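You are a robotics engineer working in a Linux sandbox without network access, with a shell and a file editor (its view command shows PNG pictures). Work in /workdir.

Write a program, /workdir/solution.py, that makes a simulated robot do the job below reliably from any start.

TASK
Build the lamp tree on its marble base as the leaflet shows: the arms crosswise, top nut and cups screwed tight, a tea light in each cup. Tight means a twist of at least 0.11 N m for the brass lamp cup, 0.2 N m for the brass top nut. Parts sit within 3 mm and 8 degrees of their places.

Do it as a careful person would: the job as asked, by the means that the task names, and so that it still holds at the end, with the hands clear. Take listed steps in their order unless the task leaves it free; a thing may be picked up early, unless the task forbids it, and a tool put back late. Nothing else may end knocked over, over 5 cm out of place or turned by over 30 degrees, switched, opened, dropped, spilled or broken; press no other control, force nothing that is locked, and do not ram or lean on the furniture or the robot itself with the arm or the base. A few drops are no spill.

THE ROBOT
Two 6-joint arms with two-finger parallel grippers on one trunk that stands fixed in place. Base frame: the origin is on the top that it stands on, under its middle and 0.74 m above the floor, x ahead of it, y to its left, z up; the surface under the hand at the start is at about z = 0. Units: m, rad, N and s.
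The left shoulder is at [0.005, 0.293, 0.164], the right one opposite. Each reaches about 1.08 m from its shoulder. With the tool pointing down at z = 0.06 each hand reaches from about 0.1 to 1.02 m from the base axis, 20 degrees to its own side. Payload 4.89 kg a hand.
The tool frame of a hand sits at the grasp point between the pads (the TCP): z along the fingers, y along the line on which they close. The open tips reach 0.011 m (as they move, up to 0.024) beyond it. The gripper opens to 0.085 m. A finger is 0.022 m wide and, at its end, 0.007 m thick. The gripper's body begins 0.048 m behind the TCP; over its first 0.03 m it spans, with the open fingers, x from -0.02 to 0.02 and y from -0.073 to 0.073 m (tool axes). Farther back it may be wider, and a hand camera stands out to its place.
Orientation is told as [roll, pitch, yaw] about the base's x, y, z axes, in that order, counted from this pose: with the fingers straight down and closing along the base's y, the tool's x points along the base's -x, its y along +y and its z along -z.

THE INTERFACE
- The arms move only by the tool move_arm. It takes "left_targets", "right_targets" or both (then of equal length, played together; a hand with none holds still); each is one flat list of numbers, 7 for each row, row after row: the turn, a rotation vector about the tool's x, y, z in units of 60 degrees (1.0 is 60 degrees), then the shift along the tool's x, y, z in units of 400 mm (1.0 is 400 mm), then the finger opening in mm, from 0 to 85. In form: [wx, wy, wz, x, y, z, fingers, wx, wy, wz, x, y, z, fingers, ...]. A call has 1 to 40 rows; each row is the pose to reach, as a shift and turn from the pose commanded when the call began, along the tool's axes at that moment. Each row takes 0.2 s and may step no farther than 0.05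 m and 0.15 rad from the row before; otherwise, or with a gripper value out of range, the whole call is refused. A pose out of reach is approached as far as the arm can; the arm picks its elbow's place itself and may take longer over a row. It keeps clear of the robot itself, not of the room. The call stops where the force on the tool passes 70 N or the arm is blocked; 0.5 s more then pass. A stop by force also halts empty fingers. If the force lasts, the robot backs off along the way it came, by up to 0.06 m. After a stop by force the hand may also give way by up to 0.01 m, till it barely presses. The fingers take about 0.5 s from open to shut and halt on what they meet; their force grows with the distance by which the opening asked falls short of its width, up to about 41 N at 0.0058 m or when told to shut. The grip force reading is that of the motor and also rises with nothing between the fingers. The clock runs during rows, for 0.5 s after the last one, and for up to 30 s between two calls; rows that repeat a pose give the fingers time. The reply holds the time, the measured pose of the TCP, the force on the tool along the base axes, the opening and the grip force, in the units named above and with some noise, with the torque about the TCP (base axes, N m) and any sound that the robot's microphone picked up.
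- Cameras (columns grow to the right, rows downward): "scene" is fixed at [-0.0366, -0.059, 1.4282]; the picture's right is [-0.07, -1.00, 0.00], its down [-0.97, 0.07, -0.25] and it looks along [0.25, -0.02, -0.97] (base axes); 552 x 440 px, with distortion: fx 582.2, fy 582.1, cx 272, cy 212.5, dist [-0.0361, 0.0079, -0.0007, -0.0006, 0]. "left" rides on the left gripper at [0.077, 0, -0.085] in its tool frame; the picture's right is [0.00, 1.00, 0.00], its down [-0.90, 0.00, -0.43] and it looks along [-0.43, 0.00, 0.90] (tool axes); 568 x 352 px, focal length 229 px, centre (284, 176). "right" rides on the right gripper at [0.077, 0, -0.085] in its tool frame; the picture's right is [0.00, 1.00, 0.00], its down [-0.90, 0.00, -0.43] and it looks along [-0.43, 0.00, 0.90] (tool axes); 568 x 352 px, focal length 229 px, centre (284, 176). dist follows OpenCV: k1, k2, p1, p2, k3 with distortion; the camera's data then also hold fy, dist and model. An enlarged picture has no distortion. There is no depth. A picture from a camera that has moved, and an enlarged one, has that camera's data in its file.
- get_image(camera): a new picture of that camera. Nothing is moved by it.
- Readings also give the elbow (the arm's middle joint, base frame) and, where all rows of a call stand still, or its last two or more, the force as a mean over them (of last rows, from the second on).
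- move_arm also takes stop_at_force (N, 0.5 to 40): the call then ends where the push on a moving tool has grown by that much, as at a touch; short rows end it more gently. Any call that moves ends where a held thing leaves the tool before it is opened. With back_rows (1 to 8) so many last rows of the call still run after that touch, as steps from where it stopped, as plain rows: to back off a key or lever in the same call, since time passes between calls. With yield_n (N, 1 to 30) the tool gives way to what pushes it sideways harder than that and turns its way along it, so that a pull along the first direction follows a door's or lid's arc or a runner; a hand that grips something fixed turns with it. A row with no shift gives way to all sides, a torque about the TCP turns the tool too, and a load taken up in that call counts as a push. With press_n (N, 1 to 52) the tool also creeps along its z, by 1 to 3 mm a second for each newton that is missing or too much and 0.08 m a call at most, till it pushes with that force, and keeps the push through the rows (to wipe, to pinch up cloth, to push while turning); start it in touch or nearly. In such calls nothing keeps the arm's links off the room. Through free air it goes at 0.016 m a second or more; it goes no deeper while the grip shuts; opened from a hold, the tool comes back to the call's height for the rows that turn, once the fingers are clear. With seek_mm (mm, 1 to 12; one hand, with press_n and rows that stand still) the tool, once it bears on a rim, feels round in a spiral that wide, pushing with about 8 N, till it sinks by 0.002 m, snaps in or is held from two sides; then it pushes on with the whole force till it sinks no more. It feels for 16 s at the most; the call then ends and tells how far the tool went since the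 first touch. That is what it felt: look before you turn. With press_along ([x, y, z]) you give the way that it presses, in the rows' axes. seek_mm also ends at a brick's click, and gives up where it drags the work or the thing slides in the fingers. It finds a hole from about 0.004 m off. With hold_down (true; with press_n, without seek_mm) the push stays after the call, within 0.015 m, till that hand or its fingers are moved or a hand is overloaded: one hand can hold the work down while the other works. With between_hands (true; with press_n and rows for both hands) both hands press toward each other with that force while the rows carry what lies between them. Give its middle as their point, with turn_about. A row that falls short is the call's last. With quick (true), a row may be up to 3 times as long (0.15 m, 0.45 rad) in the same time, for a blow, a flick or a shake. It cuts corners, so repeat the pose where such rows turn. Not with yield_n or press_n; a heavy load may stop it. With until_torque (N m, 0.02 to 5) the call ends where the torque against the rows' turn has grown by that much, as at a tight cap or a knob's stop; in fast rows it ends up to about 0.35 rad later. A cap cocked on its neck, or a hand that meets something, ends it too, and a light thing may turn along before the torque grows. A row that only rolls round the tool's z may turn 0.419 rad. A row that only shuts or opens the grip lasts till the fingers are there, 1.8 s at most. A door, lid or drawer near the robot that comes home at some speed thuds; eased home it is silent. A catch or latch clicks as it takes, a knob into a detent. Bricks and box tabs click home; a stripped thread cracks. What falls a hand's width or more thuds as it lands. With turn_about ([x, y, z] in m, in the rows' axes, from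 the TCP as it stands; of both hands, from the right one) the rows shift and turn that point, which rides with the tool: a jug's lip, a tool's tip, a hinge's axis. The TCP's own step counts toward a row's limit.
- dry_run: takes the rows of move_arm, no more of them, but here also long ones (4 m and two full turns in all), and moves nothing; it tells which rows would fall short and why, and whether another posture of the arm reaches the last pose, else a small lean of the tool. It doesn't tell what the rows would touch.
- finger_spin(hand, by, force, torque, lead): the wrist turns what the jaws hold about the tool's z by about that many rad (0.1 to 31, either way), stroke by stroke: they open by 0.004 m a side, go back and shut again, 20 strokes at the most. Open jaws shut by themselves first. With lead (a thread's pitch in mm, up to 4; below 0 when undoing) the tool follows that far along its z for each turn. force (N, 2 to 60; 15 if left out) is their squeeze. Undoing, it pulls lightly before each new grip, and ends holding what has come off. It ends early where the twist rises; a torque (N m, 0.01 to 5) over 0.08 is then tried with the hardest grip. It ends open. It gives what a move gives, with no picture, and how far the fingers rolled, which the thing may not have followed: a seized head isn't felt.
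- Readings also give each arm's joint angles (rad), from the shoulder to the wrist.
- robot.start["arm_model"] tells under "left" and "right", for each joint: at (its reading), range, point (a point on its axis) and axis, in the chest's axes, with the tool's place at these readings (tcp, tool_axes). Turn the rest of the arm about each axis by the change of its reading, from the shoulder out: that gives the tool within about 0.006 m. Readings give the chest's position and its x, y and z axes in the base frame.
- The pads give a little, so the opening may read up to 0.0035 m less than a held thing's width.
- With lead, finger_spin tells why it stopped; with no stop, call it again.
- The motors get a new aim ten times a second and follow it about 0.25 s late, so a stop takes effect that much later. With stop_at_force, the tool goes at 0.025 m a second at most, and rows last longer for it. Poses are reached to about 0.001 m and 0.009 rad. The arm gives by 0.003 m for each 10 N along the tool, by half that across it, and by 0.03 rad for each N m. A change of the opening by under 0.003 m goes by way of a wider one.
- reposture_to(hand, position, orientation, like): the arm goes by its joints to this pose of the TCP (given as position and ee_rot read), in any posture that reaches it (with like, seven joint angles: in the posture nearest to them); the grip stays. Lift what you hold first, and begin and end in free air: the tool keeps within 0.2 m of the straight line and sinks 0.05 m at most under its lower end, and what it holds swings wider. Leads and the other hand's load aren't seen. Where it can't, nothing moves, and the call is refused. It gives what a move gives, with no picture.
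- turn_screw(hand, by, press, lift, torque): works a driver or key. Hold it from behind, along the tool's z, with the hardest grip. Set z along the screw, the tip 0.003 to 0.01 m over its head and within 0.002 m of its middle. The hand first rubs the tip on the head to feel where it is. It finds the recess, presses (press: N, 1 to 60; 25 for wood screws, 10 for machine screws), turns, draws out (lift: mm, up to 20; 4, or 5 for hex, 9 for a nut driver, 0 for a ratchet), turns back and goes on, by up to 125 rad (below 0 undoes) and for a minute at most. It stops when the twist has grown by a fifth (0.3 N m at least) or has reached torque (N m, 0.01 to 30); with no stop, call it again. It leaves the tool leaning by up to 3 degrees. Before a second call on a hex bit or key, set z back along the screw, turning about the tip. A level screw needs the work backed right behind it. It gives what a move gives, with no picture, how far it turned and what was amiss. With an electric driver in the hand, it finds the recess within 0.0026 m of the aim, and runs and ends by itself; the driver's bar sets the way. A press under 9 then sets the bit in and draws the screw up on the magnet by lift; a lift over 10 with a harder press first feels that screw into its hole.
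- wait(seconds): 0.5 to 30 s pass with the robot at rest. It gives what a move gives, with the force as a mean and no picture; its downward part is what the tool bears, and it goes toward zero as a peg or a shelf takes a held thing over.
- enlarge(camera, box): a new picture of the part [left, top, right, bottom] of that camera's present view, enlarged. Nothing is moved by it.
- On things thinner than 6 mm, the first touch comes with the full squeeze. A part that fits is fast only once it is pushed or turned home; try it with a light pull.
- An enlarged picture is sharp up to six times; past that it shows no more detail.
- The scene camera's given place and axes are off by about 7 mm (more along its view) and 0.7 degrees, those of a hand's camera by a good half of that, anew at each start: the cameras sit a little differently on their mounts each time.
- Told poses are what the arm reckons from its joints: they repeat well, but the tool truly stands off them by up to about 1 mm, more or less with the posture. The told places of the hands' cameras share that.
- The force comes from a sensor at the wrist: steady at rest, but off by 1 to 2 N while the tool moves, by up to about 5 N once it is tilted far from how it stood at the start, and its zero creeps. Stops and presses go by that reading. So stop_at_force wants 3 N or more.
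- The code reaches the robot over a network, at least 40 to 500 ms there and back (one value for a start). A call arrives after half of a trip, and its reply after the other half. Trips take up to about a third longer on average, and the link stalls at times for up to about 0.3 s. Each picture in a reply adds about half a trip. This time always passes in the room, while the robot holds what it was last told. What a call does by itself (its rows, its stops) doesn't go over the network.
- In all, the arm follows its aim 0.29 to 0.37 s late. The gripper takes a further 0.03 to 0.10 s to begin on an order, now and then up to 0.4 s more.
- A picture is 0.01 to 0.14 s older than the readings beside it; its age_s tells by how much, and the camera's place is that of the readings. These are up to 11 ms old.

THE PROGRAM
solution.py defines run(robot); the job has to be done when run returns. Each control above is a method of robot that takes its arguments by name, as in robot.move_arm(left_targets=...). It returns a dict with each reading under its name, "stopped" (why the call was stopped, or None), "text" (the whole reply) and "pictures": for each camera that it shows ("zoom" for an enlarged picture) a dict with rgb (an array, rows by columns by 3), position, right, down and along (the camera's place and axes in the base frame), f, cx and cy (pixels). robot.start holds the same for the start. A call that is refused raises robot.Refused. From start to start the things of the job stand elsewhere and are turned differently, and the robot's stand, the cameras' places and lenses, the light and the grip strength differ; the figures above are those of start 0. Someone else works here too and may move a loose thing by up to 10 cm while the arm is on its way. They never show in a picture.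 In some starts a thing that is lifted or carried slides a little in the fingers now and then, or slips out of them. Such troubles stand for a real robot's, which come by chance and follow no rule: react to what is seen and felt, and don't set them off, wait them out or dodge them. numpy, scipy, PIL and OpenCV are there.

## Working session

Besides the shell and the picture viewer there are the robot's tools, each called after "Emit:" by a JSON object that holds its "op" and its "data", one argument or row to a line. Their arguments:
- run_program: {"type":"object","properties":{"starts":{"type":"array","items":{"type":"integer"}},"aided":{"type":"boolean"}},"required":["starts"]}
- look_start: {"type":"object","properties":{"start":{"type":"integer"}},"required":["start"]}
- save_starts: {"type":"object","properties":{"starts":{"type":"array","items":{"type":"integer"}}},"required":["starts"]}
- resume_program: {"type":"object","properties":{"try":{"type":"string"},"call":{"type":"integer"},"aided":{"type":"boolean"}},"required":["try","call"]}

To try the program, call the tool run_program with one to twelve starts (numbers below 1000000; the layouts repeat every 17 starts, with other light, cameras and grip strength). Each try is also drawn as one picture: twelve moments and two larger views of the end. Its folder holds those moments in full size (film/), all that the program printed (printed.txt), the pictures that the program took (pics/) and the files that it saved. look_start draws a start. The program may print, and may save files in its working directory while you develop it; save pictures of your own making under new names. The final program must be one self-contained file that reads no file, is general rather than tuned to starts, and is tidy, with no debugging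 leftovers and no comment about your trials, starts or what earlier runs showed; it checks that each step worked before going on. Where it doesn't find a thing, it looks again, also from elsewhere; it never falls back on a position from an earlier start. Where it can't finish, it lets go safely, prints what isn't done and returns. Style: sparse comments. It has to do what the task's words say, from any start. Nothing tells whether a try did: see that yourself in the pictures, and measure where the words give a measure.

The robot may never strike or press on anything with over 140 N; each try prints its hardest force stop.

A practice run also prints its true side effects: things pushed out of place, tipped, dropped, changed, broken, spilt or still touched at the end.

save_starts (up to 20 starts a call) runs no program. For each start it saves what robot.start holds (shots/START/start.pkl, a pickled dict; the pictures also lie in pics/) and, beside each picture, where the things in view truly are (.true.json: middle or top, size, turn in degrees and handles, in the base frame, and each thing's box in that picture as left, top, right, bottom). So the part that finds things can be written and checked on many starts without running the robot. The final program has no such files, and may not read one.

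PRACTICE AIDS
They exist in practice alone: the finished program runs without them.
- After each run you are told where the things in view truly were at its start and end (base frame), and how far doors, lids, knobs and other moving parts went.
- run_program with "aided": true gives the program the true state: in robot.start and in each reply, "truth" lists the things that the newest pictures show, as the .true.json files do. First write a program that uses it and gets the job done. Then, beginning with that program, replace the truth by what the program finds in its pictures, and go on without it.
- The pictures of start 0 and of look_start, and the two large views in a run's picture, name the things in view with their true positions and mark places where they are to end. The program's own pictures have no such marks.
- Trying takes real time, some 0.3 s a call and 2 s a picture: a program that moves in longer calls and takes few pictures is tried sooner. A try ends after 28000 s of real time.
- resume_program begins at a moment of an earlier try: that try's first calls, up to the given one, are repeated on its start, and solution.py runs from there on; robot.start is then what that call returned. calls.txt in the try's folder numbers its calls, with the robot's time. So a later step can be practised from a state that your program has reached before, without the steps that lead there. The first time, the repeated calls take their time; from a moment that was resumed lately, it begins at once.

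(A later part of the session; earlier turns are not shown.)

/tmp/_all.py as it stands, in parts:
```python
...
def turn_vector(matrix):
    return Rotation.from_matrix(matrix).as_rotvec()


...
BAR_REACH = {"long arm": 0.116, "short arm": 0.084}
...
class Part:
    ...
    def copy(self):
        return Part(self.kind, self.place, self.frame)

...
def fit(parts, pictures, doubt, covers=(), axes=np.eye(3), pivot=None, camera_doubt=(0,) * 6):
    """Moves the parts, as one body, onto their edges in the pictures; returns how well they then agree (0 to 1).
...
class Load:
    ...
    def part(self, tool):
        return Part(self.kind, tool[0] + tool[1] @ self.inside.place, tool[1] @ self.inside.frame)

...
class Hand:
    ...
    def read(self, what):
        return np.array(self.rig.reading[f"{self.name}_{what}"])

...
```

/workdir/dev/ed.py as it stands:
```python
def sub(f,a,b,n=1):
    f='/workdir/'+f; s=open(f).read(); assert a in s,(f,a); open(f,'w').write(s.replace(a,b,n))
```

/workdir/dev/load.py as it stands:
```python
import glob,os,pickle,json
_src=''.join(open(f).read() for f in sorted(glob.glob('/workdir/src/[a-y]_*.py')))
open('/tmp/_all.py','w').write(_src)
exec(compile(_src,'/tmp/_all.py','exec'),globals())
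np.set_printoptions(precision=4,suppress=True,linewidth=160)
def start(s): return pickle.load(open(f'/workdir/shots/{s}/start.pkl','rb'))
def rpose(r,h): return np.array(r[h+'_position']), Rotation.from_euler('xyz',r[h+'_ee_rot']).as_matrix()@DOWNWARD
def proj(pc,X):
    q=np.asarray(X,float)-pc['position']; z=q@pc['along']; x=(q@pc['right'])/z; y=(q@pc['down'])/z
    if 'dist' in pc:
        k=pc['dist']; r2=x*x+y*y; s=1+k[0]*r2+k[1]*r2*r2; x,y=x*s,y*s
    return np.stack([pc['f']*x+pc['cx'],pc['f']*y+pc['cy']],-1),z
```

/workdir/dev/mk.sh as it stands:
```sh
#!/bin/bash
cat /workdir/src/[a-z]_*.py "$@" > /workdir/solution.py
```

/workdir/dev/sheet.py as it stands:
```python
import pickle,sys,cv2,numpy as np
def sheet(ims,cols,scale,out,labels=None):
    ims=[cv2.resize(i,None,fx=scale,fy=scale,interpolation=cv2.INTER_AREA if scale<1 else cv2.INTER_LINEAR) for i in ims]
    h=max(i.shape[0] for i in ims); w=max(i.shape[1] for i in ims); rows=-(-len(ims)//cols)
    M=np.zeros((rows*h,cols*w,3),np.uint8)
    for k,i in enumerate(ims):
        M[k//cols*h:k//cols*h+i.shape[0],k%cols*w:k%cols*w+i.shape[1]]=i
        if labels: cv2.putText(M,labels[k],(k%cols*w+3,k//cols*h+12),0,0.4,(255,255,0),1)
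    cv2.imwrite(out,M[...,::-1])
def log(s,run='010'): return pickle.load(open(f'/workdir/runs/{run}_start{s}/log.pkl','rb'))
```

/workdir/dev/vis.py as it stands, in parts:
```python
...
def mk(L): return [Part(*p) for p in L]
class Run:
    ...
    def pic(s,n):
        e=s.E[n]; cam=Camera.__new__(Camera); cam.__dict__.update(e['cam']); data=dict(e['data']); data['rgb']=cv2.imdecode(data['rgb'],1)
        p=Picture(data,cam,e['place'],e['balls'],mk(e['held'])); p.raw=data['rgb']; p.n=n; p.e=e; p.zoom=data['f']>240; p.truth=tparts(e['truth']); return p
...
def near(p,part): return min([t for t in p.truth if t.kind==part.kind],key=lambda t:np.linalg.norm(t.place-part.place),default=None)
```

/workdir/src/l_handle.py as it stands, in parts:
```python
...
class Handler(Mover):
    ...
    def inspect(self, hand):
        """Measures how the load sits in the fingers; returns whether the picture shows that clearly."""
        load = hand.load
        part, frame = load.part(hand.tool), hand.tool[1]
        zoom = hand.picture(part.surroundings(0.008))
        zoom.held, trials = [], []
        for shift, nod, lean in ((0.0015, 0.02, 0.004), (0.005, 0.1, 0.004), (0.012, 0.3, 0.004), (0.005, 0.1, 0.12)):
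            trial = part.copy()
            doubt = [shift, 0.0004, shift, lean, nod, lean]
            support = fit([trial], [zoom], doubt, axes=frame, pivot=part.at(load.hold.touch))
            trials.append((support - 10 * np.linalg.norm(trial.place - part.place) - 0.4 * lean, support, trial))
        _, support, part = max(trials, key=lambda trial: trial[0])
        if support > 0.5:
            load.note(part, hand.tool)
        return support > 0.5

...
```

View /tmp/v1.png

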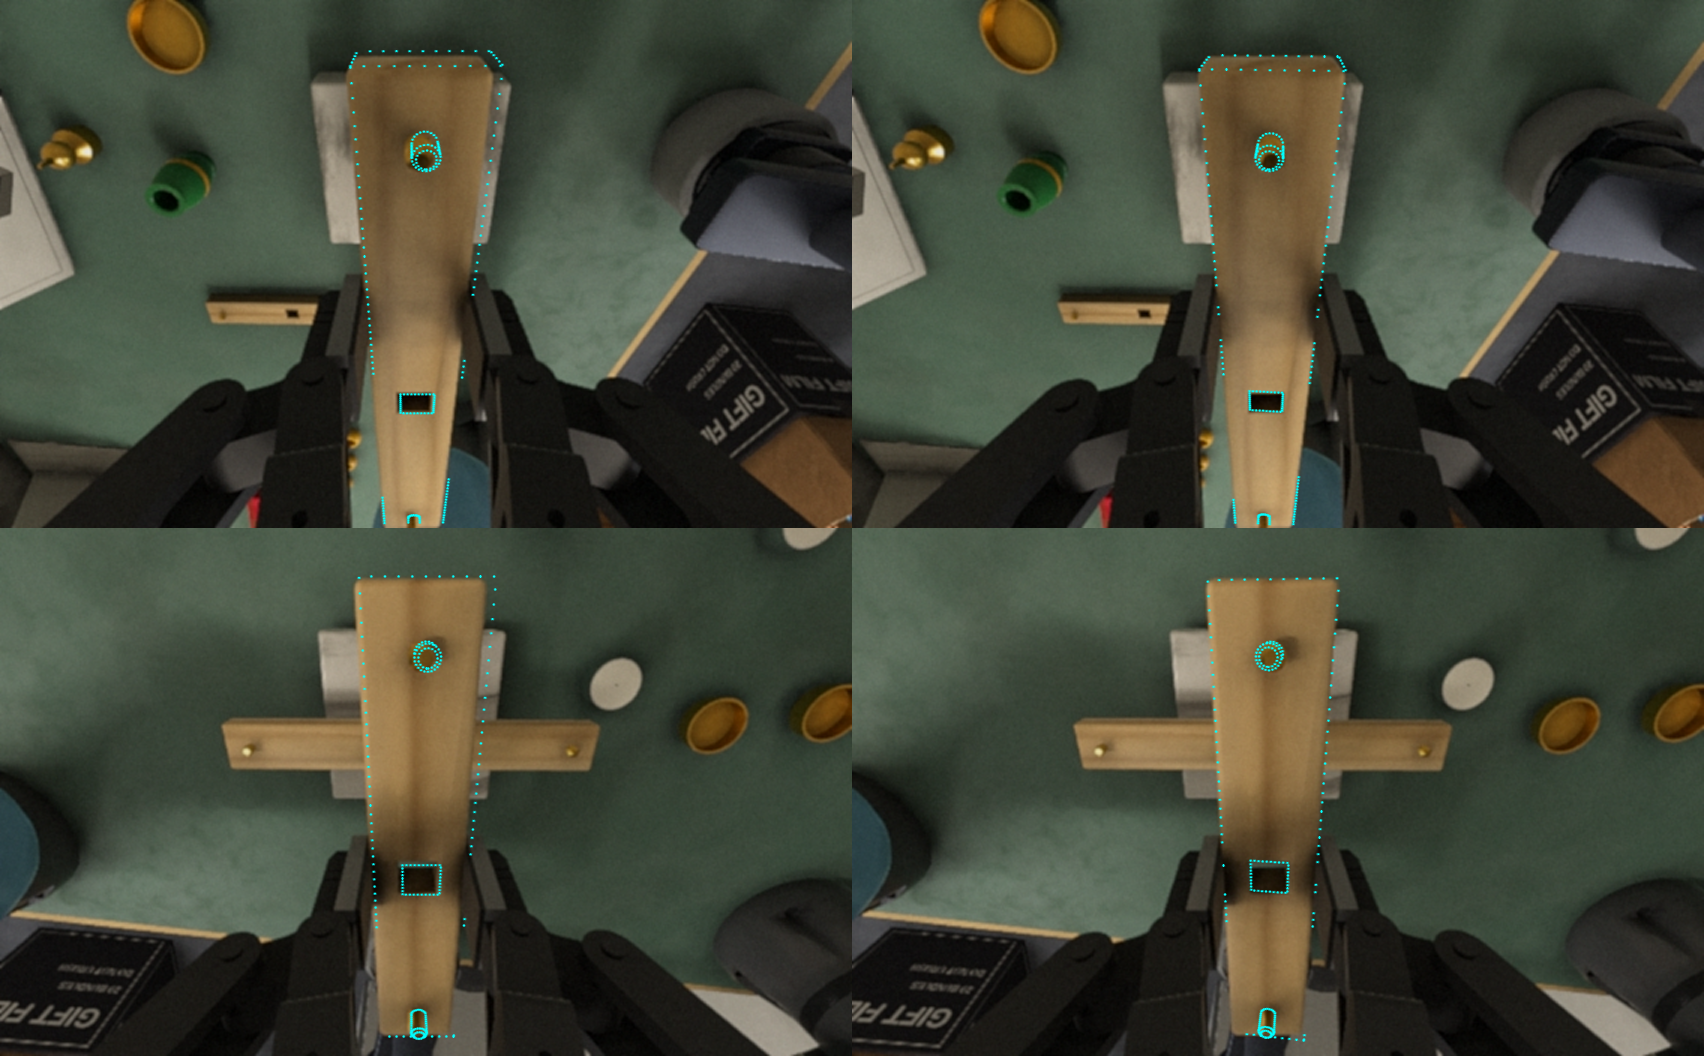

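```bash
cd /workdir && cat > /tmp/v2.py <<'EOF'
exec(open('/workdir/dev/vis.py').read())
import sys
from multiprocessing import Pool
names=[os.path.basename(d) for d in sorted(glob.glob('/workdir/runs/02[2368]_*')+glob.glob('/workdir/runs/034_*')) if os.path.exists(d+'/log.pkl')]
def work(name):
    R=Run(name); out=[]
    for n,e in R.E.items():
        F=[f for f in e['fits'] if len(f['doubt'])==6 and abs(f['doubt'][1]-0.0004)<1e-9 and abs(f['doubt'][0]-0.0015)<1e-9]
        if not F: continue
        f=F[0]; p=R.pic(n); p.held=[]; part=mk(f['before'])[0]; frame=f['axes']; row=[]
        for d in ([0.0015,0.0004,0.0015,0.004,0.02,0.004],[0.005,0.0004,0.005,0.004,0.1,0.004],[0.005,0.0004,0.005,0.12,0.1,0.12],[0.002,0.0015,0.003,0.004,0.03,0.01],[0.005,0.0015,0.005,0.004,0.1,0.01]):
            t=part.copy(); s=fit([t],[p],d,axes=frame,pivot=f['pivot'])
            row.append((s,*(1000*frame.T@(t.place-part.place)),*np.degrees(frame.T@turn_vector(t.frame@part.frame.T))))
        tr=near(p,part)
        out.append((name,n,part.kind,np.array(row),tr.tilt if tr else -1))
    return out
with Pool(4) as P_: res=sum(P_.map(work,names),[])
pickle.dump(res,open('/tmp/v2.pkl','wb')); print(len(res))
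EOF
nproc; OMP_NUM_THREADS=1 timeout 570 python /tmp/v2.py
```

```text
2
399
```

```bash
cd /workdir && cat > /tmp/v3.py <<'EOF'
import pickle,numpy as np
np.set_printoptions(precision=2,suppress=True,linewidth=200)
res=pickle.load(open('/tmp/v2.pkl','rb'))
for kind in sorted({r[2] for r in res}):
    A=np.array([r[3] for r in res if r[2]==kind and r[4]<=0]); print(kind,len(A))
    for v in range(5):
        a=A[:,v]; print('   v',v,'sup mean %.2f min %.2f n<.5 %d'%(a[:,0].mean(),a[:,0].min(),(a[:,0]<.5).sum()),' dy rms %.2f max %.2f'%(np.sqrt((a[:,2]**2).mean()),abs(a[:,2]).max()),' dx rms %.2f dz rms %.2f'%(np.sqrt((a[:,1]**2).mean()),np.sqrt((a[:,3]**2).mean())),'lean rms %.1f max %.1f'%(np.sqrt((a[:,4]**2).mean()),abs(a[:,4]).max()),'nod rms %.1f'%np.sqrt((a[:,5]**2).mean()))
    m=lambda a,lean:a[:,0]-10*np.linalg.norm(a[:,1:4],axis=1)/1000-0.4*lean
    w=m(A[:,2],0.12)>np.maximum(m(A[:,0],0.004),m(A[:,1],0.004)); print('   lean trial wins',w.sum(),A[w,2,4],'; with v3',(w&(m(A[:,2],0.12)>m(A[:,3],0.004))).sum())
print('per run dy (v3), by kind')
for name in sorted({r[0] for r in res}):
    print(name,' '.join(f"{r[2][:2]}{r[3][3,2]:+.1f}" for r in res if r[0]==name)[:150])
EOF
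python /tmp/v3.py
```

```text
cup 83
   v 0 sup mean 0.86 min 0.80 n<.5 0  dy rms 0.35 max 0.94  dx rms 0.47 dz rms 0.66 lean rms 0.0 max 0.1 nod rms 0.2
   v 1 sup mean 0.86 min 0.67 n<.5 0  dy rms 0.33 max 0.77  dx rms 0.74 dz rms 0.87 lean rms 0.0 max 0.1 nod rms 0.4
   v 2 sup mean 0.86 min 0.69 n<.5 0  dy rms 0.37 max 0.82  dx rms 0.73 dz rms 0.86 lean rms 0.5 max 2.0 nod rms 0.4
   v 3 sup mean 0.86 min 0.78 n<.5 0  dy rms 0.37 max 1.02  dx rms 0.52 dz rms 0.71 lean rms 0.0 max 0.1 nod rms 0.3
   v 4 sup mean 0.86 min 0.79 n<.5 0  dy rms 0.37 max 1.02  dx rms 0.56 dz rms 0.73 lean rms 0.0 max 0.1 nod rms 0.3
   lean trial wins 0 [] ; with v3 0
green bead 21
   v 0 sup mean 0.95 min 0.76 n<.5 0  dy rms 0.31 max 0.79  dx rms 0.70 dz rms 0.61 lean rms 0.1 max 0.1 nod rms 0.2
   v 1 sup mean 0.94 min 0.68 n<.5 0  dy rms 0.27 max 0.67  dx rms 0.82 dz rms 0.84 lean rms 0.1 max 0.1 nod rms 0.2
   v 2 sup mean 0.94 min 0.72 n<.5 0  dy rms 0.25 max 0.51  dx rms 0.76 dz rms 0.77 lean rms 1.1 max 1.8 nod rms 0.1
   v 3 sup mean 0.95 min 0.75 n<.5 0  dy rms 0.34 max 0.91  dx rms 0.73 dz rms 0.64 lean rms 0.0 max 0.1 nod rms 0.1
   v 4 sup mean 0.95 min 0.77 n<.5 0  dy rms 0.34 max 0.92  dx rms 0.74 dz rms 0.66 lean rms 0.0 max 0.1 nod rms 0.1
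   lean trial wins 0 [] ; with v3 0
long arm 18
   v 0 sup mean 0.77 min 0.54 n<.5 0  dy rms 0.38 max 0.80  dx rms 0.75 dz rms 1.01 lean rms 0.0 max 0.0 nod rms 0.5
   v 1 sup mean 0.77 min 0.55 n<.5 0  dy rms 0.38 max 0.79  dx rms 1.00 dz rms 1.53 lean rms 0.0 max 0.0 nod rms 0.6
   v 2 sup mean 0.77 min 0.60 n<.5 0  dy rms 0.35 max 0.60  dx rms 0.91 dz rms 1.39 lean rms 1.6 max 3.8 nod rms 0.6
   v 3 sup mean 0.79 min 0.73 n<.5 0  dy rms 0.48 max 1.14  dx rms 0.91 dz rms 1.42 lean rms 0.0 max 0.0 nod rms 0.5
   v 4 sup mean 0.79 min 0.72 n<.5 0  dy rms 0.48 max 1.14  dx rms 0.97 dz rms 1.50 lean rms 0.0 max 0.0 nod rms 0.6
   lean trial wins 1 [-3.79] ; with v3 0
red bead 22
   v 0 sup mean 0.91 min 0.69 n<.5 0  dy rms 0.42 max 0.91  dx rms 0.39 dz rms 0.53 lean rms 0.0 max 0.1 nod rms 0.4
   v 1 sup mean 0.90 min 0.73 n<.5 0  dy rms 0.41 max 0.74  dx rms 0.58 dz rms 0.83 lean rms 0.0 max 0.1 nod rms 0.5
   v 2 sup mean 0.92 min 0.79 n<.5 0  dy rms 0.30 max 0.71  dx rms 0.59 dz rms 0.78 lean rms 1.2 max 2.5 nod rms 0.5
   v 3 sup mean 0.92 min 0.75 n<.5 0  dy rms 0.46 max 0.98  dx rms 0.48 dz rms 0.62 lean rms 0.0 max 0.0 nod rms 0.5
   v 4 sup mean 0.92 min 0.74 n<.5 0  dy rms 0.46 max 0.99  dx rms 0.50 dz rms 0.65 lean rms 0.0 max 0.0 nod rms 0.5
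   lean trial wins 1 [-0.93] ; with v3 0
short arm 27
   v 0 sup mean 0.69 min 0.26 n<.5 1  dy rms 0.28 max 0.56  dx rms 0.45 dz rms 0.95 lean rms 0.0 max 0.0 nod rms 0.4
   v 1 sup mean 0.70 min 0.26 n<.5 1  dy rms 0.28 max 0.57  dx rms 0.55 dz rms 1.16 lean rms 0.0 max 0.0 nod rms 0.5
   v 2 sup mean 0.70 min 0.52 n<.5 0  dy rms 0.25 max 0.61  dx rms 0.54 dz rms 1.19 lean rms 1.6 max 6.5 nod rms 0.6
   v 3 sup mean 0.71 min 0.61 n<.5 0  dy rms 0.42 max 1.33  dx rms 0.50 dz rms 1.12 lean rms 0.0 max 0.0 nod rms 0.5
   v 4 sup mean 0.71 min 0.61 n<.5 0  dy rms 0.41 max 1.33  dx rms 0.52 dz rms 1.16 lean rms 0.0 max 0.0 nod rms 0.5
   lean trial wins 2 [-6.52  2.11] ; with v3 1
tea light 93
   v 0 sup mean 0.86 min 0.38 n<.5 1  dy rms 0.30 max 0.70  dx rms 0.44 dz rms 0.62 lean rms 0.0 max 0.0 nod rms 0.2
   v 1 sup mean 0.86 min 0.45 n<.5 1  dy rms 0.28 max 0.59  dx rms 0.81 dz rms 1.24 lean rms 0.0 max 0.0 nod rms 0.8
   v 2 sup mean 0.86 min 0.38 n<.5 1  dy rms 0.26 max 0.62  dx rms 0.60 dz rms 1.22 lean rms 0.9 max 3.4 nod rms 0.6
   v 3 sup mean 0.87 min 0.40 n<.5 1  dy rms 0.35 max 0.92  dx rms 0.38 dz rms 0.73 lean rms 0.0 max 0.0 nod rms 0.2
   v 4 sup mean 0.87 min 0.48 n<.5 1  dy rms 0.35 max 0.93  dx rms 0.36 dz rms 1.10 lean rms 0.0 max 0.0 nod rms 0.6
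   lean trial wins 0 [] ; with v3 0
top nut 30
   v 0 sup mean 0.93 min 0.87 n<.5 0  dy rms 0.36 max 0.78  dx rms 0.39 dz rms 0.72 lean rms 0.0 max 0.1 nod rms 0.4
   v 1 sup mean 0.93 min 0.86 n<.5 0  dy rms 0.36 max 0.79  dx rms 0.43 dz rms 0.97 lean rms 0.0 max 0.1 nod rms 0.7
   v 2 sup mean 0.94 min 0.88 n<.5 0  dy rms 0.34 max 0.63  dx rms 0.42 dz rms 0.96 lean rms 0.6 max 2.2 nod rms 0.6
   v 3 sup mean 0.93 min 0.87 n<.5 0  dy rms 0.39 max 0.87  dx rms 0.40 dz rms 0.89 lean rms 0.0 max 0.1 nod rms 0.5
   v 4 sup mean 0.93 min 0.88 n<.5 0  dy rms 0.40 max 0.87  dx rms 0.42 dz rms 0.98 lean rms 0.0 max 0.1 nod rms 0.7
   lean trial wins 1 [0.05] ; with v3 1
per run dy (v3), by kind
022_start0 re+0.3 lo+0.3 gr+0.3 sh+0.3 to-0.3 cu+0.6 cu+0.1 cu+0.5 cu-0.0 cu-0.1 te+0.2 te+0.1 te+0.2 te+0.6 te+0.1 te+0.2 te-0.1
022_start1 re-0.6 lo-0.3 gr+0.1 sh+0.0 to+0.1 cu+0.1 cu+0.6 cu-0.1 cu-0.1 cu-0.1 te+0.4 te+0.2 te-0.5 te-0.3 te-1.2
022_start12 re-0.5 cu+0.2 cu+0.3 te+0.3 te-0.7 lo-0.2 gr+0.3 sh-0.0 to+0.3 cu+0.6 cu+0.3 cu-0.3 cu+0.3 cu-0.7 cu+0.2 te-0.4 te+0.2 te+0.4 te-0.1 te-0.1 te-0.1 te+
022_start2 re-0.0 lo-0.6 gr+0.2 sh+0.4 to-0.6 to+0.2 cu+0.3 cu+0.0 cu+0.3 cu+0.0 te+0.3 te+0.0 te-0.3 te+0.4 te-0.4 te+0.6 te+0.0 te-0.0 te+0.1
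022_start4 re-0.1 lo-0.6 gr+0.9 sh-0.3 to-0.5 cu+0.7 cu+0.1 cu+0.8 cu-0.3
022_start7 re-0.2 lo+0.2 gr+0.0 sh-0.5 to-0.6 cu-0.3 cu+0.3 cu+0.1 cu-0.5 cu-0.3 cu+0.0 cu-0.2 te+0.7 te+0.3 te-0.1 te+0.1 te+0.2 te+0.4
023_start20 re-0.2 lo+0.3 gr-0.3 sh-0.2 to-0.1 cu-0.2 cu-0.2 cu+0.1
023_start21 re+0.1 lo-0.0 gr-0.2 sh-0.1
023_start22 re+0.8 lo-0.2 gr+0.0 sh-0.2 to+0.9 cu-0.0 cu+0.4 cu+0.6 cu-0.6 te-0.4 te+0.9 te-0.2 te-0.1 te-0.3 te+0.3
023_start23 re+1.0 lo+0.5 gr+1.2 sh-0.3 to-0.3 cu+0.5 cu-0.2 cu+0.6 cu+0.0 cu+0.1 te-0.1 te+0.1 te+0.9 te+0.3 te+0.1
023_start25 re+0.3 lo+0.4 gr+0.5 sh+0.7 to+0.6 to+0.2 cu-0.4 cu+0.6 cu-0.3 cu-0.1 te-0.3 te+0.2 te+0.2 te+0.3 te+0.2 te-0.2
023_start26 re-0.5 lo-0.0 gr+0.1 sh-0.3 to+0.1 cu-0.2 cu+0.0 cu-0.8 cu-0.5 cu+0.2 cu+0.5 te-0.5 te+0.0 te-0.2 te+0.6 te+0.8
023_start27 re+0.0 lo+1.1 gr+0.0 sh+0.2 sh-0.4 to-0.4 cu+0.5 cu-0.2 cu-0.3 cu-0.1 cu+0.2 te-0.2 te-0.0 te-0.2 te-0.1 te+0.5 te-0.2
023_start28 re+0.6 lo-0.3 gr+0.4 sh+0.2 to-0.0 to+0.4 cu+0.3 cu-0.2 cu+0.0 cu+0.1 cu-0.3 cu+0.1 te-0.6 te-0.5 te+0.3
023_start30 re+0.5 lo+0.6 gr+0.2 sh+0.3 to+0.7 cu+0.6 cu+0.1 cu+0.2 cu+1.5 cu-0.8 cu-0.3 cu-0.2 cu+0.0 cu-0.0 cu-0.2 cu+0.1
023_start31 re+0.4 lo+0.1 gr+0.3 sh-0.1 to+0.1 cu+0.3 cu+0.4 cu+0.4 cu+0.5 cu+0.0 cu+0.1 te+0.3 te+0.6 te+0.1 te+0.4 te-0.0 te-0.2
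023_start32 re+0.3 lo+0.9 gr-0.4 sh+0.5 to+0.5 cu+0.5 cu+0.4 cu+1.0 cu-0.3 cu+0.0 te+0.4 te+0.7 te+0.7 te+0.2 te+0.3
023_start33 re+0.7 lo+0.2 gr+0.0 sh-0.4 to-0.6 cu+0.1 cu-0.1 cu+0.7 cu+0.3 cu-0.1 te+0.6 te-0.2 te-0.1 te+0.0 te+0.3 te+0.4 te+0.8
026_start0 te+1.0 te+0.5 te+0.0 re-0.1 gr+1.0 to+0.2 re-0.1 re+0.1 lo+0.1 gr+0.3 gr+0.2 sh+0.4 to-0.2 to+0.5 cu-0.1 cu+0.8 cu+0.4 cu+0.4 cu+0.3 cu+0.5 te-0.3 te+
026_start13 te-0.1 te+0.1 te-0.1 re-0.8
026_start3 te-0.1 re+0.1 gr+0.5 to+0.7 re+0.3 re+0.2 lo+0.0 gr+0.5 gr-0.9 sh+0.3 to+0.4 to+0.3 cu+0.4 cu-0.3 cu-0.1 cu-0.6 cu-0.1 te+0.2 te-0.5 te-0.0 te-0.4 te+
026_start6 te+0.0 te-0.3 te-0.1 re+0.1 gr-0.9 to-0.2 re+0.6 re-0.7 lo-0.1 gr-0.1 gr-0.1 sh-0.3 to-0.2 to-0.1 to+0.2 cu-0.1 cu-0.5 cu+0.2 cu-0.6 cu+0.1 te+0.0 te-
026_start9 te+0.4 te+0.4 re-0.6
028_start34 re+0.5 lo+0.5 gr+0.5 sh+0.3 to+0.3
028_start43 re-0.3 lo-0.3 gr+0.0 sh+0.4 to+0.5
034_start25 re+0.2 lo+0.4 gr+0.1 sh+0.3 to+0.2 to-0.3 cu+0.6
034_start30 re-0.1 lo-0.1 gr+0.7 sh+0.3 to+0.6 cu+0.0
034_start34 re+0.4 lo-0.9 lo+0.1 lo-0.8 lo+0.1 gr+0.2 sh-1.3 sh-0.1 sh-0.1 sh-0.1 to-0.1 cu+0.3
034_start43 re+0.0 lo+0.1 gr-0.2 sh+0.0 to-0.4 cu+0.0
```

```bash
cd /workdir && python - <<'EOF'
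exec(open('dev/ed.py').read())
sub('src/l_handle.py','''        for shift, nod, lean in ((0.0015, 0.02, 0.004), (0.005, 0.1, 0.004), (0.012, 0.3, 0.004), (0.005, 0.1, 0.12)):
            trial = part.copy()
            doubt = [shift, 0.0004, shift, lean, nod, lean]
''','''        slides = [(0.0015, 0.02, 0.006), (0.005, 0.1, 0.006), (0.012, 0.3, 0.006)]
        for shift, nod, lean in slides + [(0.005, 0.1, 0.12)] * (load.kind not in BAR_REACH):
            trial = part.copy()
            doubt = [shift, 0.0015, shift, lean, nod, lean]
''')
EOF
grep -n "TROUBLE" -B14 -A26 runs/034_start25/trace.txt | grep -v "   wt \|T after" | cut -c1-230
```

```text
253-[ 781.3 c449 p76]       T brisk z 0.18 rel 273.0 base [0.281, -0.019, 0.084] -54.0
254-[ 796.6 c457 p77]       T brisk z 0.18 rel 272.0 base [0.281, -0.019, 0.084] -54.0
255-[ 808.8 c463 p78]       T brisk z 0.18 rel 271.0 base [0.281, -0.019, 0.084] -54.0
256-[ 812.8 c465 p78] seated left top nut@[ 0.2812 -0.019   0.157 ]
257-[ 814.1 c467 p79]   fit top nutx1 pics[79] sup 0.97 at [ 0.2809 -0.0191  0.1576] moved [-0.3 -0.2 -3.2] err [-0.1 -0.1  0.6] tilt 0/0.0 0.2s
258-[ 814.1 c467 p79]   -> seated top nut@[ 0.2809 -0.0191  0.1576]
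259-[ 814.1 c467 p79]   -> fasten None
260-[ 814.1 c467 p79]   -> install top nut@[ 0.2813 -0.0189  0.157 ]
261-[ 814.1 c467 p79] install cup@[ 0.2011 -0.0794  0.087 ]
262-[ 814.1 c467 p79] search  None
263-[ 814.1 c467 p79] search  [ 0.2812 -0.019   0.    ]
264-[ 814.1 c467 p79] pick right cup@[ 0.3544 -0.3821  0.    ] hold0.0
265-[ 836.9 c478 p81]     match cup pic 81 0.88 at [ 0.3529 -0.3831  0.    ] err [-0.1 -0.1 -0.5] tilt 0/0.0
266-[ 842.6 c483 p81]    mv right 16 {'stop_at_force': 5} [0.3521, -0.3833, 0.0355] [0.002, 0.002, 0.004] F [-1.2, 0.8, 0.8] T [-0.05, -0.01, -0.03] w 0.0612 0.1 | stopped in row 16 (right hand): the force on the tool changed by a
267:[ 846.8 c483 p81] TROUBLE the right hand met something on its way down ['step', 'mount', 'fetch', 'g', 'pick', 'descend'] [('left', array([0.3298, 0.4791, 0.5505, 0.002 , 0.003 ]), 0.0364), ('right', array([ 0.3521, -0.3833,  
282-[ 859.6 c487 p82] search  None
283-[ 859.6 c487 p82] search  [ 0.2812 -0.019   0.    ]
284-[ 859.6 c487 p82] pick right cup@[ 0.3529 -0.3831  0.    ] hold0.0
285-[ 863.6 c490 p83]   forget cup [ 0.3529 -0.3831  0.    ] err [-22.1  61.9  -0.5] tilt 0/0.0
286-[ 863.6 c491 p84]     any way cup pic 84 0.91 at [ 0.3752 -0.4449  0.0115] lean 0 err [ 0.2  0.1 -0.5] tilt 0/0.0 0.5s
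287-[ 863.6 c491 p84]   -> pick False
288-[ 863.6 c491 p84] search  [ 0.3529 -0.3831  0.    ]
289-[ 863.6 c491 p84] search  [ 0.2812 -0.019   0.    ]
290-[ 863.6 c491 p84] pick right cup@[ 0.3632 -0.273  -0.    ] hold0.0
291-[ 872.9 c497 p86]     any way cup pic 86 0.88 at [ 0.3594 -0.2753  0.0115] lean 0 err [-0.6 -0.3 -0.5] tilt 0/0.0 0.4s
292-[ 876.3 c500 p87]     any way cup pic 87 0.87 at [ 0.3596 -0.2756  0.0115] lean 0 err [-0.4 -0.6 -0.5] tilt 0/0.0 0.4s
293-[ 882.5 c502 p87]   forget cup [ 0.3596 -0.2756 -0.    ] err [-0.4 -0.6 -0.5] tilt 0/0.0
```

```bash
cd /workdir && dev/mk.sh && cp solution.py /tmp/solution_035.py && dev/mk.sh dev/dbg.py dev/r2.py
```

```text
(no output)
```

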